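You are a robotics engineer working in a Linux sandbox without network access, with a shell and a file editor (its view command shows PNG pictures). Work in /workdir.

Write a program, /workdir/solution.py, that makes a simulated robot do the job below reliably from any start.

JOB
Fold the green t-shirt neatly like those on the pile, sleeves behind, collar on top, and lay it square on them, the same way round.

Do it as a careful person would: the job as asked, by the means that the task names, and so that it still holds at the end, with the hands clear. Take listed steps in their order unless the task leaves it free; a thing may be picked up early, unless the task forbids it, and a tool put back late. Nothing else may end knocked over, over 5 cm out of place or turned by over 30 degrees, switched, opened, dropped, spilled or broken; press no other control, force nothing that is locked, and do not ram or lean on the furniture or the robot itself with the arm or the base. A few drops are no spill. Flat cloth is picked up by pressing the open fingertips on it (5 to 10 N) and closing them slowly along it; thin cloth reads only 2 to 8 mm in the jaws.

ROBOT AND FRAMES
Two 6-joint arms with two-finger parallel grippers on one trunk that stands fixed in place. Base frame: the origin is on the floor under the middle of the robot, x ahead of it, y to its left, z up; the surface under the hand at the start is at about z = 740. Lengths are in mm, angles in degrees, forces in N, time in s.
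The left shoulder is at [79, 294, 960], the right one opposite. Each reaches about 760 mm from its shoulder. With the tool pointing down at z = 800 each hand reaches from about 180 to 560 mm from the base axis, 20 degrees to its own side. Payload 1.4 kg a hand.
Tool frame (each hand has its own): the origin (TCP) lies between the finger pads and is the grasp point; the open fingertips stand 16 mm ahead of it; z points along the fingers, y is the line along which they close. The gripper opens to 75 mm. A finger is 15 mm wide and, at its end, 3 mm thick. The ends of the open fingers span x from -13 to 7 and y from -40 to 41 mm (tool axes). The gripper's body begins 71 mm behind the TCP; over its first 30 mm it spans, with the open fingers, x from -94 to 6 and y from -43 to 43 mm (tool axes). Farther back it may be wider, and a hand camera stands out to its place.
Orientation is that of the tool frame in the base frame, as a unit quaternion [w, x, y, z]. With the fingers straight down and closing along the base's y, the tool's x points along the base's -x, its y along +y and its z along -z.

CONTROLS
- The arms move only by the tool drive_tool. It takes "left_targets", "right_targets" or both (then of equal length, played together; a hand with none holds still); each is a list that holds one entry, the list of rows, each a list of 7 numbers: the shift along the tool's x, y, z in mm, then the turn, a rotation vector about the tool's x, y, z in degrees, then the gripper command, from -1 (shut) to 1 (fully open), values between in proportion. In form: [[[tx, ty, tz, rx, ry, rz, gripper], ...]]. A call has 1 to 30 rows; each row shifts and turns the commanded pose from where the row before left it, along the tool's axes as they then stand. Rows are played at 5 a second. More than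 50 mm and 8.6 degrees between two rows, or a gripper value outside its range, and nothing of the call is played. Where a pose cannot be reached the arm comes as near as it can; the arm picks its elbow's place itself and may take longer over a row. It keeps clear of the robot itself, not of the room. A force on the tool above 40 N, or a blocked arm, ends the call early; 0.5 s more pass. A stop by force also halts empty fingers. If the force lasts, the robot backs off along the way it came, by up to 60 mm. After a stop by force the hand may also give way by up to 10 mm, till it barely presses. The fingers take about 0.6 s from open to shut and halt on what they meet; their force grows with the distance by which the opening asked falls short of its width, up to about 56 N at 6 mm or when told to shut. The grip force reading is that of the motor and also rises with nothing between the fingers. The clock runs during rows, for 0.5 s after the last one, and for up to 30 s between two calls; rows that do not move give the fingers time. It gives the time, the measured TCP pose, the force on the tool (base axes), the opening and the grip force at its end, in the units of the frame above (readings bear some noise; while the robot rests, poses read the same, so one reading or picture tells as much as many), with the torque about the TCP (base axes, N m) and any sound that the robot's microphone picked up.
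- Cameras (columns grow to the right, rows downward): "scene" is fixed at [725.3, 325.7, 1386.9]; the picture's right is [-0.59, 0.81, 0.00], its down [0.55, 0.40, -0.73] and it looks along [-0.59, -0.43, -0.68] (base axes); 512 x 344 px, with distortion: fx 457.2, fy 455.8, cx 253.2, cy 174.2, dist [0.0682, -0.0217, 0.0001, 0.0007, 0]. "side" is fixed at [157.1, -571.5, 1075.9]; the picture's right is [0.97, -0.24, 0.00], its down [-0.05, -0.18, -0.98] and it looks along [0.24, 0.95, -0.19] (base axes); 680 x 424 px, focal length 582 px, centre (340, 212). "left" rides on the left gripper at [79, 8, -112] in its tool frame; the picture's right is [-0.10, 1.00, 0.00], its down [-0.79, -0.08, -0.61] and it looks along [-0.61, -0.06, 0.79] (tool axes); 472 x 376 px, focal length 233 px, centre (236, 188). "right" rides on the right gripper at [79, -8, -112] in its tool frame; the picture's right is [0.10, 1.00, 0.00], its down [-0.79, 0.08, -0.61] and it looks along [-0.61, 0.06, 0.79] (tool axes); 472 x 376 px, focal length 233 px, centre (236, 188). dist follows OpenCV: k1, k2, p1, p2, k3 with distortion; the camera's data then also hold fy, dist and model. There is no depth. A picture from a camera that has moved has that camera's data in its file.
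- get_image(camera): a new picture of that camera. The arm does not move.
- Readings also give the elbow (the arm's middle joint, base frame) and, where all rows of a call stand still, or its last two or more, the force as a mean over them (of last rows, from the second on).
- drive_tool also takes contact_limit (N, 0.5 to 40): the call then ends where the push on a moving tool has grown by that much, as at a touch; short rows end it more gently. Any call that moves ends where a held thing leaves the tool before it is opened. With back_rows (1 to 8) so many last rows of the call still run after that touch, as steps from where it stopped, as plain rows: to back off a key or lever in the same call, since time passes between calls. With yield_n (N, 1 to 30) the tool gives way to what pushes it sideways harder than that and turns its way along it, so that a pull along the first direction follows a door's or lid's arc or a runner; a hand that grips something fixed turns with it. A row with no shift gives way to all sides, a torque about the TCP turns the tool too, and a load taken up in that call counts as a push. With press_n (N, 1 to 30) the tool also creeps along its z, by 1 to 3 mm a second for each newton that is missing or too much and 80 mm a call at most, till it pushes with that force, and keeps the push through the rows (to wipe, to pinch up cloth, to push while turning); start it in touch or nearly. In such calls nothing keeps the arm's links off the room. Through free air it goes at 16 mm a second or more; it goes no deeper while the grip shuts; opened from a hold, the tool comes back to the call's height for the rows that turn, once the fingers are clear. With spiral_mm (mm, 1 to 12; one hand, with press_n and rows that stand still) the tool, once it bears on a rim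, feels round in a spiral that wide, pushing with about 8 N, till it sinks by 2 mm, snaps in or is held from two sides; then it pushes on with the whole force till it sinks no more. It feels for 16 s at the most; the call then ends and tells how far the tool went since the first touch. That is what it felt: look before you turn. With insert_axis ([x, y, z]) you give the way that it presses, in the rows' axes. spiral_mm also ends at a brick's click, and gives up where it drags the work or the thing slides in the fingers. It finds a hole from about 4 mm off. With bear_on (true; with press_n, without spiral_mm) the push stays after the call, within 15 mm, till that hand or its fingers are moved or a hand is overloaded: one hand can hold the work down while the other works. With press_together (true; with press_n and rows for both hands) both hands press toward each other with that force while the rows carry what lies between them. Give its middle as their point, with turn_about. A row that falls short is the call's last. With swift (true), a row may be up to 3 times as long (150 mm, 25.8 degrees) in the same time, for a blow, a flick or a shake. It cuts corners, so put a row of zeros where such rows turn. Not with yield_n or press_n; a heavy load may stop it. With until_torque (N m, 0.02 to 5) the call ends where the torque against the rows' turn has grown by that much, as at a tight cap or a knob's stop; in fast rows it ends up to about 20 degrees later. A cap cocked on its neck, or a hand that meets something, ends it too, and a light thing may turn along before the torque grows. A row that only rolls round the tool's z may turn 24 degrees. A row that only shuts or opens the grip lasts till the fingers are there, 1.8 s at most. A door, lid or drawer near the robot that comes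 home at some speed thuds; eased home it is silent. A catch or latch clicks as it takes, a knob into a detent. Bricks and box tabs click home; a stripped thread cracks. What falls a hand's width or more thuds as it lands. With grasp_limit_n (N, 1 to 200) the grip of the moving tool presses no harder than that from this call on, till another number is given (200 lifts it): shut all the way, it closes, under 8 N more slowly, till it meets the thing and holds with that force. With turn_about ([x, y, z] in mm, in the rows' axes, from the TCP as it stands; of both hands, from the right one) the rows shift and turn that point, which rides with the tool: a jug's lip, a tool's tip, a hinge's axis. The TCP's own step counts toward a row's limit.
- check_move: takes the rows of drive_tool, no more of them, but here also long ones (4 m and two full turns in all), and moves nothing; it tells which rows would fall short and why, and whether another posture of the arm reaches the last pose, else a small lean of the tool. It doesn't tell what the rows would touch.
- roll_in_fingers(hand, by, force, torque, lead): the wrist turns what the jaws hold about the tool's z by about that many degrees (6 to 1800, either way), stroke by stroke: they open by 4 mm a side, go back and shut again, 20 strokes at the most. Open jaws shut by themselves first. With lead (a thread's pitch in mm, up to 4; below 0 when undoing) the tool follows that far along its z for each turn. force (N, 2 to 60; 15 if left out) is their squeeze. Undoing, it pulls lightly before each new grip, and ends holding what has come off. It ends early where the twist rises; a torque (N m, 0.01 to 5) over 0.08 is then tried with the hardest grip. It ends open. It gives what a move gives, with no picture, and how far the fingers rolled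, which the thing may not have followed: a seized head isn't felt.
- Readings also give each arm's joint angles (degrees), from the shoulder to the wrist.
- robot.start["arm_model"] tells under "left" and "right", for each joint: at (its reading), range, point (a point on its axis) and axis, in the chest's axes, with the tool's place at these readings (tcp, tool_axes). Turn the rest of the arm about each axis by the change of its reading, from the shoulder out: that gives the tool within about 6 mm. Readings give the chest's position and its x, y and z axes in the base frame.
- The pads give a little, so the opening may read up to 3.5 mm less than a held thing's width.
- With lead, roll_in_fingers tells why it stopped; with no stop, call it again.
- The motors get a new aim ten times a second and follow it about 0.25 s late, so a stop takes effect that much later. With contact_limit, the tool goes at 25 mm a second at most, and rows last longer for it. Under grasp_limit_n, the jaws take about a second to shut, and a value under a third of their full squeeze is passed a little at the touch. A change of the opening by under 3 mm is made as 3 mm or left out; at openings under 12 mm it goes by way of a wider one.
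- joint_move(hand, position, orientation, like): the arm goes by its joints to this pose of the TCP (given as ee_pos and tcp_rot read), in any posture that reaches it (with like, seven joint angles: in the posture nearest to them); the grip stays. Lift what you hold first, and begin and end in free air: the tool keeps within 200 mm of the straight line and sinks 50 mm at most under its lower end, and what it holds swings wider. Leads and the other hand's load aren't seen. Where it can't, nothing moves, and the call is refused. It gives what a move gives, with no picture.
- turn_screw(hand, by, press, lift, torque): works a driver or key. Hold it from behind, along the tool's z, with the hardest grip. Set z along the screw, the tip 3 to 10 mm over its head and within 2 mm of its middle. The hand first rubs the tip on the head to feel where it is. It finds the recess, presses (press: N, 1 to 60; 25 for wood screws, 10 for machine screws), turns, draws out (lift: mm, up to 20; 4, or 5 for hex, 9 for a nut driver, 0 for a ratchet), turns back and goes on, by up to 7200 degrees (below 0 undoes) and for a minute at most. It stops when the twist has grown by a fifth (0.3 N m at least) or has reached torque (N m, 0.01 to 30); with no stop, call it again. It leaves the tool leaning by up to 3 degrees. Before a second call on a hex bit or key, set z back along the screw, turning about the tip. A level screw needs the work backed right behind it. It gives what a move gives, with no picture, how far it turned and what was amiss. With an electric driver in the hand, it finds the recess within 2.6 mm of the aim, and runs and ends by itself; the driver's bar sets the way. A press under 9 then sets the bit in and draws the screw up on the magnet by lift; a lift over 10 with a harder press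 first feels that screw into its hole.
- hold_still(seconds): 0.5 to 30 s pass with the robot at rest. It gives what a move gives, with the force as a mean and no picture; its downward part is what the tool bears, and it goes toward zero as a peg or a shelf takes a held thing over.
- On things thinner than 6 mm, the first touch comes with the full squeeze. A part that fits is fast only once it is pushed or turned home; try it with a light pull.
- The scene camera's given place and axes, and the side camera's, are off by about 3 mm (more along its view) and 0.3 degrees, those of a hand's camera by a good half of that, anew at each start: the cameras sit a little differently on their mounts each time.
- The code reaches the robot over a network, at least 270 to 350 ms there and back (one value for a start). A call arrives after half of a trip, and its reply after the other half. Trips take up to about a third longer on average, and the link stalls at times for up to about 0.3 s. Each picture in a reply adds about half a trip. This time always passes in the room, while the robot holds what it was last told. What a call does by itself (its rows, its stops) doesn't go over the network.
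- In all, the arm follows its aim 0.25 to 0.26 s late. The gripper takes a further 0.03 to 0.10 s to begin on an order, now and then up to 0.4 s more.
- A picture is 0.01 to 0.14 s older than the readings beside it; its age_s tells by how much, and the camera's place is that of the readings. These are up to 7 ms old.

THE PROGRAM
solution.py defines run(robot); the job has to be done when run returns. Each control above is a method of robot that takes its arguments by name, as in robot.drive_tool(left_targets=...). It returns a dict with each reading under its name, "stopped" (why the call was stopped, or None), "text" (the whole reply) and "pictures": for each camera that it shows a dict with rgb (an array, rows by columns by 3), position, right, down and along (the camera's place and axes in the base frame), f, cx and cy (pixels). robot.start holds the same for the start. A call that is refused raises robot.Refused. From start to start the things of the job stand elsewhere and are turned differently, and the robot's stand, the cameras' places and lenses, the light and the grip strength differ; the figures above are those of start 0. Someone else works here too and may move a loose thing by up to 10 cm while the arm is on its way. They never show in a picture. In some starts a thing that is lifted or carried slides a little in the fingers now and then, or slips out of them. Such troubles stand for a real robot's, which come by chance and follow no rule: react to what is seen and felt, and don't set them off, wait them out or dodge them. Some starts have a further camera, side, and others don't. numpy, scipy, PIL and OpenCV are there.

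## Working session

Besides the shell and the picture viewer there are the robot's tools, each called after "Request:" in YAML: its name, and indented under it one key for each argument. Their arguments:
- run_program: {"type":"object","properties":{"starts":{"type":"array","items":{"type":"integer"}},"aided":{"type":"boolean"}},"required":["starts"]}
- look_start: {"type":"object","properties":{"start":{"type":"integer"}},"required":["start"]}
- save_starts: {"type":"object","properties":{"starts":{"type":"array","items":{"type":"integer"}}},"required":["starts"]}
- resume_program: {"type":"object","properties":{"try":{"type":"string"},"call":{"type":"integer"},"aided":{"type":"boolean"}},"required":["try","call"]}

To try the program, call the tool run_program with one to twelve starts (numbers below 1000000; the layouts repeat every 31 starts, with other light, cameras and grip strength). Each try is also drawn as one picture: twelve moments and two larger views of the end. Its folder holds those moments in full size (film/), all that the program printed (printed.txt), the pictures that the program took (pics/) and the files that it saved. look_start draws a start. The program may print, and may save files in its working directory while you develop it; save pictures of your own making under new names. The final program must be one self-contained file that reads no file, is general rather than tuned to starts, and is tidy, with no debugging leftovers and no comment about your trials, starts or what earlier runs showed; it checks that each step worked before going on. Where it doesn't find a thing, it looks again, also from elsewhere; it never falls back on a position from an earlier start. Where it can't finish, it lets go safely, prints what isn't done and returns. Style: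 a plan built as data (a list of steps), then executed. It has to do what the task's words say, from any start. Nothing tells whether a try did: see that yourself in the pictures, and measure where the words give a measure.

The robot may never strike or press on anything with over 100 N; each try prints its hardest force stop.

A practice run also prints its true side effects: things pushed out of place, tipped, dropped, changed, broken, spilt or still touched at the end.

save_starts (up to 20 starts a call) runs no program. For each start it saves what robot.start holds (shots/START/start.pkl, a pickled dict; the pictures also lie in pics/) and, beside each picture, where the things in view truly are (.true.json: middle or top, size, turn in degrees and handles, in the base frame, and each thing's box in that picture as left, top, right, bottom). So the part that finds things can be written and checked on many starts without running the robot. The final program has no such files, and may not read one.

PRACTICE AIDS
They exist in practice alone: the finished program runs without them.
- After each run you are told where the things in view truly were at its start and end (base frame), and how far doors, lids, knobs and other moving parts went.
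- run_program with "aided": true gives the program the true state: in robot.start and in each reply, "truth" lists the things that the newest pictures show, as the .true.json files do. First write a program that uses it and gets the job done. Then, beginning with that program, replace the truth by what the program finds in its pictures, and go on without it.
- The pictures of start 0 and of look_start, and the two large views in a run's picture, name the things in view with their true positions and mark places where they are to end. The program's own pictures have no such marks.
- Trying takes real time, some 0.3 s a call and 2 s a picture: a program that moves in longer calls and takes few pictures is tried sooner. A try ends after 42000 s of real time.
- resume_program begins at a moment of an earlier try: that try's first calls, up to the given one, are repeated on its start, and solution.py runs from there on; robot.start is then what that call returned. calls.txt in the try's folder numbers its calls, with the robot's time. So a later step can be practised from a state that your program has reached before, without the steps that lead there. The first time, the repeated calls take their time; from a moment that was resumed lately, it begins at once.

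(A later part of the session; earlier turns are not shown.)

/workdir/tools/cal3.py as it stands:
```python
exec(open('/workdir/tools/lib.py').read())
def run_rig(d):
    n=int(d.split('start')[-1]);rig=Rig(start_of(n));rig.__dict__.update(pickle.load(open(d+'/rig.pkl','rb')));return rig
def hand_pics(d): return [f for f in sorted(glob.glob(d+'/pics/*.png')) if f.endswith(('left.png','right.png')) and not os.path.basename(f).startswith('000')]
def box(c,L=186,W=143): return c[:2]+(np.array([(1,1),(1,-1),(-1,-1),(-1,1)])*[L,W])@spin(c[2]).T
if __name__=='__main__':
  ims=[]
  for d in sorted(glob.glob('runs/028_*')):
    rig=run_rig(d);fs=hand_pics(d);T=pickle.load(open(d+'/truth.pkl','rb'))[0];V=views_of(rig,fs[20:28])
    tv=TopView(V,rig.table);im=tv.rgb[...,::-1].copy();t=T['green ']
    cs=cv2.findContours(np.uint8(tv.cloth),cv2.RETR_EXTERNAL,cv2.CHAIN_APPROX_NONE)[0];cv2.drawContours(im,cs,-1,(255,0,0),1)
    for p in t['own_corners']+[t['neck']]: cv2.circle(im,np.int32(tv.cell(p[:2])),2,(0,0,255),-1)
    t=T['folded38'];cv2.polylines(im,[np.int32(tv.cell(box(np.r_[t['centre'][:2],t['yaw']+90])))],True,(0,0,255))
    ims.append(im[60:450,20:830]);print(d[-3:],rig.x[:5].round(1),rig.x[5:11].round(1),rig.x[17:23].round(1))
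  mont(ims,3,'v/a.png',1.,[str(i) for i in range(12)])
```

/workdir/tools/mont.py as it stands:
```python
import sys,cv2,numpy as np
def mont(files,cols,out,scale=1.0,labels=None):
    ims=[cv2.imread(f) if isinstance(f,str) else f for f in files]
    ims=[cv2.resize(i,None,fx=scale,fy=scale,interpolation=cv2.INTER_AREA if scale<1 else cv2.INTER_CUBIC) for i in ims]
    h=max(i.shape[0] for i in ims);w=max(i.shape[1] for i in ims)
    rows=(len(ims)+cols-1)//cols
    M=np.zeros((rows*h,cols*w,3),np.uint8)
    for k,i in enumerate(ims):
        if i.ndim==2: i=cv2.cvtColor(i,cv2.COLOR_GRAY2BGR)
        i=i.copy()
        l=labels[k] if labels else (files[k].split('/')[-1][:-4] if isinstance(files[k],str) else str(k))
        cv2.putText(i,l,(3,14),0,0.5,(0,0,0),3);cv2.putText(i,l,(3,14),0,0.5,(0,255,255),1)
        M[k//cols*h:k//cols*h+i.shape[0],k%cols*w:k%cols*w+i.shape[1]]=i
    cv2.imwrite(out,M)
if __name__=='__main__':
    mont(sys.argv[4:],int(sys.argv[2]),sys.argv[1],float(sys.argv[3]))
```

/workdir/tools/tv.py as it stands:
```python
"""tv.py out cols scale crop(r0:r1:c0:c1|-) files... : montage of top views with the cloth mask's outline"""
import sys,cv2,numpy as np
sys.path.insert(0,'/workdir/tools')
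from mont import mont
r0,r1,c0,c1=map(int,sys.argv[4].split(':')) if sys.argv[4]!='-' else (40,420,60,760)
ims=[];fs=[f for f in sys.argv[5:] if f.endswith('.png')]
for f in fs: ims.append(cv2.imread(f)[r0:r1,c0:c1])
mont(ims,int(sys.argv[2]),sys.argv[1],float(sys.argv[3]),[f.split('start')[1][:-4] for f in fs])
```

Request:
run_program:
  starts: [349,322,386,387,388,389,391,392]

```text
start 349: the program ran to its end; ended at 201 s after 144 calls; force stops 0; side effects: none; picture: runs/030_start349/film.png
truly, at the start (base frame, mm): green t-shirt middle [389.0, -13.0, 761.0], its own corners (two of the hem, then the upper outer ends) [[249.0, 29.0, 741.0], [405.0, 5.0, 745.0], [264.0, -48.0, 744.0], [279.0, 131.0, 741.0]], the middle of its top edge [460.0, 82.0, 741.0], 24% lying open; folded green t-shirt middle [472.0, -517.0, 769.0], turned -72.0 degrees; folded green t-shirt middle [472.0, -514.0, 749.0], turned -74.0 degrees
truly, at the end (base frame, mm): green t-shirt middle [444.0, 184.0, 756.0], its own corners (two of the hem, then the upper outer ends) [[529.0, 240.0, 742.0], [550.0, 135.0, 742.0], [528.0, 171.0, 750.0], [552.0, 222.0, 752.0]], the middle of its top edge [623.0, 143.0, 742.0], 30% lying open
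span 530; span 689; strip [414, 83] -89 L665 W278 neck-26 fill0.98; packet [451, 174] -0 L388 W287 neck-23 fill0.95

start 322: the program ran to its end; ended at 147 s after 111 calls; force stops 0; side effects: none; picture: runs/030_start322/film.png
truly, at the start (base frame, mm): green t-shirt middle [407.0, 17.0, 761.0], its own corners (two of the hem, then the upper outer ends) [[277.0, 84.0, 741.0], [426.0, 32.0, 745.0], [278.0, 6.0, 744.0], [324.0, 179.0, 741.0]], the middle of its top edge [494.0, 99.0, 741.0], 24% lying open; folded green t-shirt middle [495.0, -427.0, 769.0], turned -107.0 degrees; folded green t-shirt middle [498.0, -416.0, 749.0], turned -109.0 degrees
truly, at the end (base frame, mm): green t-shirt middle [517.0, 353.0, 746.0], its own corners (two of the hem, then the upper outer ends) [[753.0, 599.0, 676.0], [442.0, 697.0, 741.0], [312.0, 232.0, 741.0], [586.0, 165.0, 741.0]], the middle of its top edge [448.0, 60.0, 742.0], 75% lying open; folded green t-shirt middle [495.0, -427.0, 769.0], turned -107.0 degrees; folded green t-shirt middle [498.0, -416.0, 749.0], turned -109.0 degrees
Not done: fold the sides and sleeves behind (the collar stays tucked under).
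span 526; fold_sides Trouble the collar stays tucked under

start 386: the program ran to its end; ended at 227 s after 155 calls; force stops 0; side effects: none; picture: runs/030_start386/film.png
truly, at the start (base frame, mm): green t-shirt middle [376.0, 50.0, 761.0], its own corners (two of the hem, then the upper outer ends) [[303.0, 177.0, 741.0], [400.0, 52.0, 745.0], [261.0, 111.0, 744.0], [394.0, 231.0, 741.0]], the middle of its top edge [493.0, 72.0, 741.0], 24% lying open; folded green t-shirt middle [405.0, -431.0, 769.0], turned -106.0 degrees
truly, at the end (base frame, mm): green t-shirt middle [433.0, 177.0, 754.0], its own corners (two of the hem, then the upper outer ends) [[566.0, 258.0, 751.0], [584.0, 81.0, 742.0], [500.0, 176.0, 746.0], [530.0, 202.0, 750.0]], the middle of its top edge [609.0, 164.0, 742.0], 30% lying open
span 546; span 667; strip [417, 128] -90 L682 W287 neck-14 fill0.98; packet [434, 179] 0 L366 W302 neck-13 fill0.95

start 387: the program ran to its end; ended at 189 s after 135 calls; force stops 0; side effects: none; picture: runs/030_start387/film.png
truly, at the start (base frame, mm): green t-shirt middle [364.0, 48.0, 761.0], its own corners (two of the hem, then the upper outer ends) [[223.0, 83.0, 741.0], [380.0, 66.0, 745.0], [241.0, 7.0, 744.0], [247.0, 186.0, 741.0]], the middle of its top edge [430.0, 147.0, 741.0], 24% lying open; folded green t-shirt middle [477.0, -406.0, 769.0], turned -78.0 degrees
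truly, at the end (base frame, mm): green t-shirt middle [429.0, 190.0, 756.0], its own corners (two of the hem, then the upper outer ends) [[549.0, 231.0, 742.0], [564.0, 134.0, 746.0], [493.0, 192.0, 758.0], [512.0, 229.0, 756.0]], the middle of its top edge [623.0, 173.0, 742.0], 30% lying open
span 546; span 687; strip [422, 128] -88 L681 W277 neck-31 fill1.00; packet [447, 184] 3 L366 W300 neck-16 fill0.95

start 388: the program ran to its end; ended at 200 s after 141 calls; force stops 0; side effects: none; picture: runs/030_start388/film.png
truly, at the start (base frame, mm): green t-shirt middle [411.0, -57.0, 761.0], its own corners (two of the hem, then the upper outer ends) [[284.0, 16.0, 741.0], [431.0, -43.0, 745.0], [281.0, -62.0, 744.0], [336.0, 108.0, 741.0]], the middle of its top edge [501.0, 21.0, 741.0], 24% lying open
truly, at the end (base frame, mm): green t-shirt middle [429.0, 190.0, 757.0], its own corners (two of the hem, then the upper outer ends) [[525.0, 247.0, 742.0], [527.0, 129.0, 742.0], [491.0, 153.0, 746.0], [534.0, 260.0, 741.0]], the middle of its top edge [643.0, 157.0, 742.0], 31% lying open
span 532; span 670; strip [417, 66] -90 L669 W285 neck-19 fill0.97; packet [453, 175] -0 L384 W288 neck-10 fill0.95

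start 389: the program ran to its end; ended at 243 s after 183 calls; force stops 0; side effects: tee pile was pushed out of place; picture: runs/030_start389/film.png
truly, at the start (base frame, mm): green t-shirt middle [491.0, 13.0, 761.0], its own corners (two of the hem, then the upper outer ends) [[385.0, 113.0, 741.0], [513.0, 22.0, 745.0], [363.0, 38.0, 744.0], [456.0, 191.0, 741.0]], the middle of its top edge [596.0, 67.0, 741.0], 24% lying open; folded green t-shirt middle [544.0, -422.0, 769.0], turned -79.0 degrees; folded green t-shirt middle [546.0, -411.0, 749.0], turned -82.0 degrees
truly, at the end (base frame, mm): green t-shirt middle [425.0, 178.0, 755.0], its own corners (two of the hem, then the upper outer ends) [[561.0, 254.0, 745.0], [558.0, 130.0, 743.0], [494.0, 153.0, 750.0], [519.0, 207.0, 754.0]], the middle of its top edge [599.0, 142.0, 742.0], 30% lying open
span 566; span 670; strip [419, 112] -90 L679 W287 neck-19 fill0.98; packet [441, 169] 1 L364 W302 neck-35 fill0.95; home [24, -130] 2

start 391: the program ran to its end; ended at 128 s after 119 calls; force stops 0; side effects: tee pile was pushed out of place; picture: runs/030_start391/film.png
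truly, at the start (base frame, mm): green t-shirt middle [390.0, 89.0, 761.0], its own corners (two of the hem, then the upper outer ends) [[299.0, 204.0, 741.0], [413.0, 95.0, 745.0], [267.0, 132.0, 744.0], [380.0, 271.0, 741.0]], the middle of its top edge [502.0, 128.0, 741.0], 24% lying open; folded green t-shirt middle [379.0, -349.0, 769.0], turned -88.0 degrees; folded green t-shirt middle [384.0, -344.0, 749.0], turned -90.0 degrees
truly, at the end (base frame, mm): green t-shirt middle [390.0, 123.0, 762.0], its own corners (two of the hem, then the upper outer ends) [[311.0, 245.0, 741.0], [413.0, 123.0, 745.0], [271.0, 177.0, 744.0], [393.0, 288.0, 741.0]], the middle of its top edge [501.0, 132.0, 741.0], 22% lying open; folded green t-shirt middle [409.0, -220.0, 769.0], turned -80.0 degrees; folded green t-shirt middle [410.0, -208.0, 749.0], turned -82.0 degrees
Not done: bring the heap within reach (the heap's shoulder is out of reach).
; c54 right hand out of reach, approached as far as the arm can: row 1 (row ; c55 right hand out of reach, approached as far as the arm can: row 1 (row ; c56 right hand out of reach, approached as far as the arm can: row 1 (row ; draw_heap_near Again the heap's shoulder is out of reach; draw_heap_near Again the heap's shoulder is out of reach; draw_heap_near Again the heap's shoulder is out of reach; home [27, 133] 8

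start 392: the program ran to its end; ended at 192 s after 139 calls; force stops 0; side effects: none; picture: runs/030_start392/film.png
truly, at the start (base frame, mm): green t-shirt middle [355.0, 62.0, 761.0], its own corners (two of the hem, then the upper outer ends) [[212.0, 91.0, 741.0], [369.0, 81.0, 745.0], [233.0, 16.0, 744.0], [232.0, 195.0, 741.0]], the middle of its top edge [416.0, 163.0, 741.0], 24% lying open
truly, at the end (base frame, mm): green t-shirt middle [438.0, 182.0, 758.0], its own corners (two of the hem, then the upper outer ends) [[474.0, 316.0, 742.0], [516.0, 72.0, 751.0], [545.0, 127.0, 741.0], [532.0, 277.0, 741.0]], the middle of its top edge [601.0, 231.0, 742.0], 31% lying open
span 531; span 620; strip [412, 123] -93 L642 W293 neck12 fill0.97; packet [441, 173] 0 L372 W308 neck10 fill0.96
```

```bash
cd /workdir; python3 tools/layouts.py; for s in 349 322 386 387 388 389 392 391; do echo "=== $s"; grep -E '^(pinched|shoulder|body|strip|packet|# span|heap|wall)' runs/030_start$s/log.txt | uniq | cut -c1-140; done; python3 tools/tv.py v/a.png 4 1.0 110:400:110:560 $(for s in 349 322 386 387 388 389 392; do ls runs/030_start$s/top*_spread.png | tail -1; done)
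```

```text
[0, 1, 2, 3, 4, 5, 6, 7, 8, 9, 10, 11, 12, 13, 14, 15, 16, 17, 19, 20]
=== 349
heap [[477, -225], [374, 196], [212, 45]] 114 reach 587 area 82232
pinched [('right', [377, 176], 62, [6, 4], 7.6)]
pinched [('left', [236, 45], 4, [-1, -6], 7.3)]
# span 530
body [321, 375] -95 fit 1.00 area 0.79
pinched [('left', [411, 351], 85, [-2, 0], 1.7)]
shoulder None shown 587
shoulder [651, 136] shown 674
pinched [('right', [394, -146], 85, [4, 0], 2.8)]
# span 689
strip [414, 83] -89 L665 W278 neck-26 fill0.98 [[127, -143], [143, -138], [135, -141]]
pinched [('right', [330, 116], 1, [0, 1], 5.9)]
pinched [('left', [504, 119], 1, [0, -1], 6.4)]
packet [451, 174] -0 L388 W287 neck-23 fill0.95 [[137, -141], [148, -147], [139, -137]]
wall 2051
=== 322
heap [[458, -211], [441, 212], [252, 96]] 102 reach 638 area 80284
pinched [('right', [440, 192], 50, [6, 5], 7.0)]
pinched [('left', [278, 90], -8, [0, -6], 7.5)]
# span 526
body [352, 473] -100 fit 0.91 area 0.75
pinched [('left', [440, 441], 80, [2, 1], 3.4)]
shoulder None shown 590
shoulder None shown 666
shoulder None shown 670
shoulder None shown 672
wall 1328
=== 386
heap [[287, -172], [508, 195], [285, 198]] 69 reach 668 area 82724
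pinched [('right', [294, -153], -7, [5, 9], 5.8)]
heap [[237, -216], [507, 138], [259, 140]] 63 reach 626 area 94544
pinched [('right', [493, 124], 11, [4, 3], 3.1)]
pinched [('left', [284, 123], -47, [-2, -2], 6.7)]
# span 546
body [333, 474] -96 fit 0.98 area 0.85
pinched [('left', [423, 448], 84, [2, -1], 2.9)]
shoulder [626, 126] shown 663
pinched [('right', [390, -162], 84, [1, 0], 3.1)]
# span 667
strip [417, 128] -90 L682 W287 neck-14 fill0.98 [[144, -144], [147, -145], [129, -143]]
pinched [('right', [325, 148], 0, [0, 2], 7.0)]
pinched [('left', [511, 150], 0, [-2, -2], 6.0)]
packet [434, 179] 0 L366 W302 neck-13 fill0.95 [[140, -131], [149, -151], [157, -160]]
wall 2108
=== 387
heap [[455, -165], [365, 250], [202, 100]] 113 reach 629 area 80380
pinched [('right', [368, 230], 61, [3, 11], 3.1)]
pinched [('left', [224, 101], 3, [0, -3], 5.8)]
# span 546
body [345, 474] -98 fit 1.00 area 0.83
pinched [('left', [434, 445], 82, [1, 1], 2.0)]
shoulder [630, 124] shown 655
pinched [('right', [379, -167], 82, [1, -1], 3.7)]
# span 687
strip [422, 128] -88 L681 W277 neck-31 fill1.00 [[109, -141], [154, -137], [123, -151]]
pinched [('right', [337, 149], 2, [4, 4], 6.1)]
pinched [('left', [523, 154], 2, [2, -2], 6.1)]
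packet [447, 184] 3 L366 W300 neck-16 fill0.95 [[152, -122], [147, -153], [148, -145]]
wall 1647
=== 388
heap [[451, -290], [463, 135], [266, 30]] 99 reach 593 area 80920
pinched [('right', [461, 115], 47, [4, 4], 4.8)]
pinched [('left', [296, 26], -11, [1, -8], 4.4)]
# span 532
body [341, 265] -98 fit 1.00 area 0.79
pinched [('left', [430, 236], -98, [1, 2], 2.0)]
shoulder None shown 621
shoulder [649, 132] shown 667
pinched [('right', [383, -321], 82, [1, -1], 3.2)]
# span 670
strip [417, 66] -90 L669 W285 neck-19 fill0.97 [[125, -140], [148, -139], [129, -147]]
pinched [('right', [334, 94], 0, [0, 0], 6.7)]
pinched [('left', [508, 96], 0, [2, -4], 5.9)]
packet [453, 175] -0 L384 W288 neck-10 fill0.95 [[136, -135], [145, -143], [142, -149]]
wall 1839
=== 389
heap [[482, -230], [592, 179], [375, 127]] 85 reach 716 area 82836
heap [[483, -230], [590, 182], [375, 127]] 86 reach 716 area 82864
pinched [('right', [484, -210], 10, [2, 6], 5.7)]
heap [[396, -393], [600, 0], [350, -40]] 74 reach 618 area 96376
pinched [('right', [590, -17], 22, [5, 4], 3.8)]
pinched [('left', [374, -53], -36, [-1, -4], 5.7)]
# span 566
body [306, 348] -94 fit 0.98 area 0.87
pinched [('left', [396, 326], 86, [1, -1], 3.2)]
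shoulder [618, 151] shown 635
pinched [('right', [414, -278], 86, [0, -1], 3.0)]
# span 670
strip [419, 112] -90 L679 W287 neck-19 fill0.98 [[141, -149], [147, -143], [124, -144]]
pinched [('right', [334, 137], 0, [2, 4], 6.2)]
pinched [('left', [508, 137], 0, [-1, 0], 8.9)]
packet [441, 169] 1 L364 W302 neck-35 fill0.95 [[144, -133], [146, -151], [162, -162]]
wall 2092
=== 392
heap [[464, -145], [337, 264], [184, 104]] 118 reach 628 area 81988
pinched [('right', [341, 245], 66, [7, 8], 6.4)]
pinched [('left', [206, 107], 8, [1, -4], 6.2)]
# span 531
body [351, 376] -99 fit 1.00 area 0.74
pinched [('left', [440, 347], 81, [1, 0], 4.3)]
shoulder None shown 546
shoulder [588, 105] shown 614
pinched [('right', [375, -2], 81, [8, 1], 4.3)]
# span 620
strip [412, 123] -93 L642 W293 neck12 fill0.97 [[108, -149], [151, -147], [135, -134]]
pinched [('right', [330, 177], 7, [4, 6], 7.7)]
pinched [('left', [504, 168], -3, [-1, 0], 7.5)]
packet [441, 173] 0 L372 W308 neck10 fill0.96 [[162, -154], [159, -159], [145, -141]]
wall 1875
=== 391
heap [[334, -140], [511, 246], [286, 220]] 75 reach 708 area 81256
heap [[300, -54], [522, 230], [304, 265]] 62 reach 703 area 74580
heap [[298, -53], [524, 234], [306, 265]] 62 reach 708 area 74612
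heap [[299, -53], [523, 234], [306, 265]] 62 reach 707 area 74372
wall 251
```

View /workdir/v/a.png

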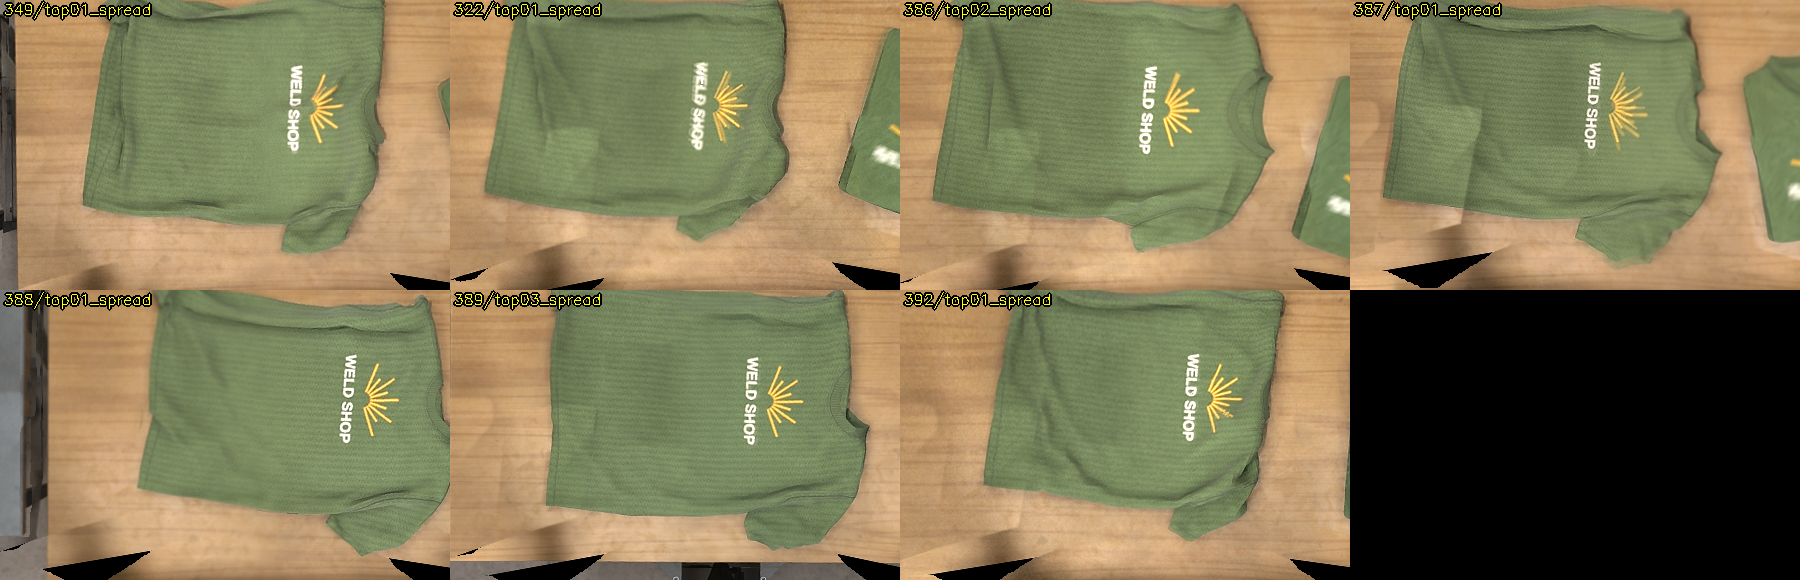

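```bash
cd /workdir && ls && wc -l src/*.py
```

```text
__pycache__
exp
layouts.pkl
old
pics
runs
shapes.pkl
shots
solution.py
src
start0
tools
v
  134 src/a_kin.py
  246 src/c_eyes.py
  176 src/d_arms.py
  127 src/dev.py
  203 src/e_cloth.py
  111 src/f_hands.py
   82 src/g_routes.py
  328 src/h_job.py
   53 src/i_plan.py
 1460 total
```

```bash
cd /workdir && cat src/h_job.py
```

```text
# ---------------------------------------------------------------- the job

SURVEY = [[0, 0, 80, 80, 90, 0], [0, 20, 60, 84, 75, -90], [0, 0, 80, 84, 120, -90], [0, 20, 110, 45, 115, -80],
          [-10, 35, 80, 50, 90, 20], [0, 15, 90, 70, 90, 30], [-20, 10, 70, 84, 90, 60], [0, 0, 80, 84, 90, 90],
          [0, 0, 80, 84, 70, 90], [20, 10, 70, 84, 74, 110]]
SWEEP = [{"right": [-55, 25, 55, 84, 85, 35]}] + [
    {"left": [l, 22, 58, 84, 66, 90 + l], "right": [r, 22, 58, 84, 66, 90 + r]}
    for l, r in ((14, -50), (-8, -30), (-30, -8), (-50, 14))]
ELSEWHERE = [{h: q for h in HANDS} for q in ([-20, 5, 75, 84, 90, 0], [0, 5, 75, 84, 90, 90], [18, 10, 70, 84, 72, 108])]

FLAP = 92.                  # at the hem, the side fold runs this far inside the seam
SHOULDER = 56.              # and it meets the shoulder this far from the collar's peak
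RISE = 45.
TRAIL_Z = (1042, 4)
FOLDED_LENGTH = 362.        # from the collar's peaks to the cross fold


class Job:
    def __init__(self, robot):
        self.rig = Rig(robot.start)
        self.hands = Hands(robot, self.rig)
        self.views, self.thorough = None, False
        self.pile = self.home = self.packet = None
        self.pile_z = TABLE_Z + 39

    # ------------------------------------------------------------ looking

    def pictures(self, postures, hands=HANDS):
        views = []
        for goals in postures:
            goals = {h: q for h, q in goals.items() if h in hands}
            self.hands.must(self.hands.posture(goals))
            views += [self.hands.look(h) for h in goals]
        return views

    def top(self, z=TABLE_Z + 3):
        """The table from above; it is looked at anew if anything may have changed."""
        if self.views is None:
            self.views = self.pictures(SWEEP + (ELSEWHERE if self.thorough else []))
        return TopView(self.views, self.rig.table, z)

    def see_pile(self):
        cloth = self.top(self.pile_z).cloth
        if self.packet:
            cloth = cloth & ~footprint(self.packet.outline(12))
        try:
            self.pile = find_pile(cloth, self.pile)
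        except Again:
            if not (self.pile and self.pile.still_in(cloth)):
                raise
        return self.pile

    def shirt_in(self, top):
        found = patches(top.cloth & ~footprint(self.pile.outline(16)))
        if not found or found[0].area < 50000:
            raise Again("the shirt is not in sight")
        return found[0]

    def see_shirt(self):
        self.see_pile()
        return self.shirt_in(self.top())

    def approach(self, grasps, opening, z=TABLE_Z + 3, height=20.):
        """Hovers over the places of a grasp and checks there that the cloth still lies as it was seen."""
        before, self.views = self.top(z), None
        idle = [h for h in HANDS if h not in grasps]
        if idle:
            self.hands.park(*idle)
        self.hands.hover(grasps, opening, z + 102)
        hand, (xy, _) = next(iter(grasps.items()))
        view = self.hands.look(hand)
        now = TopView([view], self.rig.table, z)
        changed = before.cloth & ~now.cloth | now.cloth & ~before.covers(view.pose[0] - z * UP, height)
        changed &= now.seen & before.seen & footprint(Frame(xy, 0).box(340, 340))
        other = self.packet if z > TABLE_Z + 10 else self.pile
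        if other:
            changed &= ~footprint(other.outline(70))
        if cv2.erode(np.uint8(changed), disc(6)).sum() > 60:
            raise Again("the cloth has been moved")

    # ------------------------------------------------------------ steps

    def calibrate(self):
        views = self.pictures([{h: q for h in HANDS} for q in SURVEY] + (ELSEWHERE if self.thorough else []))
        self.views = self.pictures(SWEEP)
        if self.rig.fit(views + self.views + [self.hands.look("scene")]) < .55:
            raise Again("the table's edges were not made out")

    def make_room(self):
        """Slides the pile aside if it stands where the heap has to be drawn to."""
        heap = Heap(self.see_shirt())
        if reach("right", plan_drag(heap, self.pile, self.rig.table[0])[1]) > PINCH_REACH + 5:
            room = self.pile.outline()[:, 1].min() - self.rig.table[2]
            self.slide(self.pile, Frame(self.pile.at(0, -min(room - 20, 130)), self.pile.heading))

    def draw_heap_near(self):
        for _ in range(2):
            heap = Heap(self.see_shirt())
            shift, _ = plan_drag(heap, self.pile, self.rig.table[0])
            if reach("right", heap.shoulder) < PINCH_REACH or np.linalg.norm(shift) < 25:
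                break
            xy = heap.tip + 20 * compass(heap.axis)
            grasp = {"right": (xy, pinch_axes("right", xy, heap.axis - 76))}
            self.approach(grasp, .8, height=60.)
            self.hands.pinch(grasp)
            self.hands.haul({"right": [(*xy, 790), (*(xy + shift + 12 * unit(shift)), 790)]})
            self.hands.release("right")
        if reach("right", Heap(self.see_shirt()).shoulder) > FULL_REACH:
            raise Again("the heap's shoulder is out of reach")

    def spread(self):
        """Hangs the shirt by one side, from shoulder and hem, and lays it out face up."""
        hands, heap = self.hands, Heap(self.see_shirt())
        xy = Frame(heap.shoulder, heap.shoulder_out).at(-16, -12)
        grasp = {"right": (xy, pinch_axes("right", xy, heap.shoulder_out))}
        twist = {"right": wrap(yaw_of(grasp["right"][1]) - heap.shoulder_out, 180)}
        self.approach(grasp, .6, height=60.)
        hands.pinch(grasp)

        def hem_grasp(corner):
            inside = corner - 22 * compass(heap.hem_out)
            return {"left": (inside, pinch_axes("left", inside, heap.hem_out - 180))}

        grasp = hem_grasp(heap.hem)
        aside = plan_aside(hands.aim("right"), heap, grasp["left"])
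        hands.haul({"right": [(*hands.aim("right")[0][:2], 830), aside]})
        hands.hover(grasp, .3)
        close_up = patches(TopView([hands.look("left")], self.rig.table).cloth)
        if close_up and abs(close_up[0].outside(heap.hem[None])[0]) < 25:
            grasp = hem_grasp(close_up[0].extreme(heap.hem_out, heap.hem, 35))
        twist["left"] = wrap(yaw_of(grasp["left"][1]) - heap.hem_out, 180)
        hands.pinch(grasp)

        y = max(self.pile.outline()[:, 1].max() + 375, min(60, self.rig.table[3] - 500))
        hands.haul({"right": [(aside[0], aside[1] - 40, 980), (420, y - 245, 1050, twist["right"])],
                    "left": [(*grasp["left"][0], 850), (420, y + 245, 1050, twist["left"])]})
        span = hands.stretch((420, y, 1050), 575, 720, twist) + 5
        hands.haul_pair([(380, y, 1290, 0, RISE), (275, y, 1280, 0, RISE)], span, twist)
        hands.haul_pair([(270, y, 1200, 0, RISE), (380, y, 1080, 0, RISE), (580, y, 880, 0, RISE), (690, y, 785)],
                        span, twist)
        hands.release(*HANDS)

    def see_body(self):
        blob = self.see_shirt()
        body = Body(blob)
        if body.fit < .6 or blob.area < .65 * SHIRT_WIDTH * SHIRT_LENGTH:
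            raise Again("the shirt does not lie spread out")
        return blob, body

    def fold_sides(self):
        """Lifts the shirt by the near fold line, so that flap and sleeve fall behind, and lays it on its far flap."""
        hands, (blob, body) = self.hands, self.see_body()
        xy = body.at(16, FLAP)
        grasp = {"left": (xy, pinch_axes("left", xy, body.heading + 180))}
        twist = {"left": yaw_of(grasp["left"][1]) - body.heading - 90}
        self.approach(grasp, .2)
        hands.pinch(grasp)
        xy = self.free_shoulder(blob, body)
        grasp = {"right": (xy, pinch_axes("right", xy, body.heading + 180))}
        twist["right"] = yaw_of(grasp["right"][1]) - body.heading - 90
        hands.hover(grasp, .2)
        hands.pinch(grasp)

        y = max(self.pile.outline()[:, 1].max() + 385, min(130, self.rig.table[3] - 350))
        hands.haul({h: [hands.aim(h)[0] + 60 * UP, (400, y + SIGN[h] * 305, 950, twist[h])] for h in HANDS})
        span = hands.stretch((400, y, 950), 655, 740, twist) - 4
        hands.haul_pair([(380, y, 1250), (275, y, 1240)], span, twist)
        hands.haul_pair([(310, y, 1255), (345, y, 1243), (550, y, TRAIL_Z[0], 0, TRAIL_Z[1])], span, twist)
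        hands.haul_pair([(470, y, 965), (400, y, 865), (375, y, 818), (300, y, 785), (288, y, 772)], span, twist)
        hands.release(*HANDS)

    def free_shoulder(self, blob, body):
        """Draws the shirt along by its hem until the near shoulder has rolled out; returns where to pinch it."""
        start, dragged = self.hands.tips("left")[:2], 0.
        for _ in range(4):
            xy = body.on_shoulder(blob, SHOULDER, 14)
            if xy is not None:
                return xy
            if dragged >= 300:
                break
            dragged = min(dragged + np.clip(2 * (SHIRT_LENGTH - body.shown_length(blob)) - 40, 50, 220), 300)
            self.hands.haul({"left": [(*self.hands.tips("left")[:2], 775),
                                      (*(start + dragged * compass(body.heading + 187)), 775)]})
            body.origin = self.hands.tips("left")[:2] - spin(body.heading) @ [16, FLAP]
            blob = self.shirt_in(TopView(self.pictures(SWEEP[2:], ["right"]), self.rig.table))
        raise Trouble("the collar stays tucked under")

    def see_strip(self):
        strip = Oblong(self.see_shirt(), -90)
        if strip.length < SHIRT_LENGTH - 60 or strip.fill < .88:
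            raise Again("the shirt does not lie as a straight strip")
        return strip

    def fold_across(self):
        """Lifts the strip by its cross fold, so that the hem falls behind, and lays it down with the collar away."""
        hands, strip = self.hands, self.see_strip()
        ahead = strip.length - FOLDED_LENGTH
        line = Frame(strip.at(strip.back + ahead, np.mean(strip.edges(ahead))), strip.heading)
        near, far, yaw = line.at(0, -GRIP_SPAN / 2), line.at(0, GRIP_SPAN / 2), line.heading + 90
        grasp = {"right": (near, pinch_axes("right", near, yaw, 360))}
        self.approach(grasp, 1.)
        hands.pinch(grasp, 4.5)
        aside = tool(yaw, 45, yaw + 60)
        hands.must(hands.move({"right": [(np.r_[line.at(10, -GRIP_SPAN / 2), 770], aside, None)]}))
        grasp = {"left": (far, pinch_axes("left", far, yaw, 360))}
        hands.hover(grasp, 1.)
        hands.pinch(grasp, 4.5)

        span, twist = GRIP_SPAN + 8, {"left": 90., "right": 90.}
        hands.must(hands.move({
            "left": [(np.r_[line.at(0, span / 2), 810], tool(yaw, 15, yaw - 40), None),
                     (np.r_[line.at(35, span / 2), 880], tool(yaw, 25, yaw - 50), None)],
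            "right": [(np.r_[line.at(0, -span / 2), 810], aside, None),
                      (np.r_[line.at(50, -span / 2), 880], tool(yaw + 5, 40, yaw + 60), None)]}))
        x = max(self.rig.table[0] + 22, NEAREST_X + 20)
        y = shoulder("right")[1] + span / 2 + np.sqrt(FULL_REACH ** 2 - (x + 352 - shoulder("right")[0]) ** 2)
        hands.haul_pair([(420, 40, 1020, -70), (450, 30, 1100, -45), (530, y - 30, 1140, -15), (x + 352, y, 1135, 0)],
                        span, twist)
        hands.haul_pair([(x + 332, y, 1075, 0), (x + 57, y, 800, 0), (x + 22, y, 778, 0)], span, twist)
        hands.release(*HANDS, opening=0.)

    def see_packet(self):
        self.packet = None
        packet = Oblong(self.see_shirt(), 0)
        if packet.length > self.pile.length + 90 or packet.fill < .85:
            raise Again("the shirt does not lie folded")
        self.packet = packet
        return packet

    def fetch_pile(self):
        """Slides the pile, under the open fingertips, to where both hands reach over it."""
        packet = self.see_packet()
        home = self.home or self.pile
        goal = plan_staging(home, packet, self.rig.table[0])

        def cost(spot):
            return awkwardness(spot, home, packet, self.rig.table[0]) + plan_push(spot, home)[1]

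        for _ in range(3):
            if cost(self.see_pile()) < cost(goal) + 15:
                break
            self.slide(self.pile, goal)

    def slide(self, pile, goal):
        hands = self.hands
        way = np.linspace([*pile.origin, pile.heading], [*goal.origin, goal.heading], 7)
        for lean in range(0, 50, 5):
            axes = [tool(deg, lean) for deg in way[:, 2]]
            if min(slack("right", *tips_at(w[:2], self.pile_z + dz, R)[:2])
                   for w, R in zip(way, axes) for dz in (-28, 40)) > 3:
                break
        self.approach({"right": (pile.origin, axes[0])}, 1., self.pile_z)
        self.home = self.home or pile
        for z in np.arange(self.pile_z + 10, TABLE_Z - 20, -12):
            hands.must(hands.move({"right": [tips_at(pile.origin, z, axes[0])]}, 25.))
            if hands.tips("right")[2] - z > 18:
                break
        self.pile_z, hold = hands.tips("right")[2], hands.tips("right")[:2] - pile.origin
        z, aim = self.pile_z - 26, goal.origin
        self.pile = pile.placed(goal)
        hands.must(hands.move({"right": [tips_at(w[:2], z, R) for w, R in zip(way, axes)]}, 22.))
        for _ in range(4):
            lag = goal.origin + hold - hands.tips("right")[:2]
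            if np.linalg.norm(lag) < 6:
                break
            aim = goal.origin + np.clip(aim - goal.origin + 1.2 * lag, -70, 70)
            hands.must(hands.move({"right": [tips_at(aim, z, axes[-1])]}, 22.))
        hands.must(hands.move({"right": [tips_at(goal.origin + hold, self.pile_z + dz, axes[-1]) for dz in (-10, 8, 70)]}))

    def stack(self):
        """Takes the folded shirt by its fold and lays it on the pile, collar first."""
        hands, pile, packet = self.hands, self.see_pile(), self.packet
        middle, twist = np.mean(packet.edges(25)), {"left": -90., "right": 90.}
        tilt = turn([*compass(packet.heading - 90), 0], 8)
        grasps = {h: (packet.rear(middle + SIGN[h] * GRIP_SPAN / 2) + 10 * compass(packet.heading),
                      tilt @ tool(packet.heading + twist[h], 22)) for h in HANDS}
        self.approach(grasps, .5)
        hands.pinch(grasps, 4.5, 16 * compass(packet.heading))

        def over_pile(ahead, z):
            return (*pile.at(ahead), z + self.pile_z - TABLE_Z, pile.heading)

        span, start = GRIP_SPAN + 4, packet.at(packet.back + 40, middle)
        hands.haul_pair([(*start, 830, packet.heading), (470, start[1] - 55, 1050, 0),
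                         (530, start[1] - 150, 1170, pile.heading / 3), over_pile(175, 1141)], span, twist)
        end = 20 - packet.length / 2
        hands.haul_pair([over_pile(160, 1076), over_pile(end + 35, 801), over_pile(end, 778)], span, twist)
        self.packet = None
        hands.release(*HANDS, opening=0.)

    def return_pile(self):
        """Pushes the pile back to its place with the flat of the open fingers."""
        hands = self.hands
        for _ in range(4 if self.home else 0):
            pile = self.see_pile()
            way, _ = plan_push(pile, self.home)
            far = np.linalg.norm(way[-1].origin - pile.origin)
            if far < 14:
                break
            way = way[:9:2] if far > 230 else way[::2]

            def beside(spot, out, z):
                return tips_at(spot.at(0, pile.width / 2 + 10 + out), z, tool(spot.heading + 90, -22), 1.)

            self.views = None
            hands.park("left")
            hands.hover({"right": (pile.at(0, pile.width / 2 + 45), tool(pile.heading + 90, -22))}, 1., self.pile_z + 85)
            hands.must(hands.move({"right": [beside(pile, 35, TABLE_Z + dz) for dz in (50, 25, 12, 3)]}))
            self.pile = pile.placed(way[-1])
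            hands.must(hands.move({"right": [beside(spot, 0, TABLE_Z + 3) for spot in way]}, 22.))
            hands.must(hands.move({"right": [beside(way[-1], 30, TABLE_Z + 10), beside(way[-1], 45, self.pile_z + 85)]}))

    def let_go(self):
        """Lowers whatever is still held onto the middle of the table, and takes both hands away."""
        hands = self.hands
        holding = [h for h in HANDS if hands.holds(h)]
        if holding:
            middle = np.mean([hands.at(h)[0] for h in holding], axis=0)
            shift = np.array([np.clip(middle[0], 400, 520), np.clip(middle[1], 0, 200), middle[2]]) - middle
            if middle[2] > self.pile_z + 50:
                hands.carry({h: [hands.at(h)[0] + shift, (*(hands.at(h)[0] + shift)[:2], 790)] for h in holding})
            hands.release(*holding)
        low = [h for h in HANDS if hands.at(h)[0][2] < self.pile_z + 50]
        if low:
            hands.carry({h: [hands.at(h)[0] + 25 * UP, hands.at(h)[0] + 110 * UP] for h in low}, grip=1.)
        hands.park(*HANDS)
```

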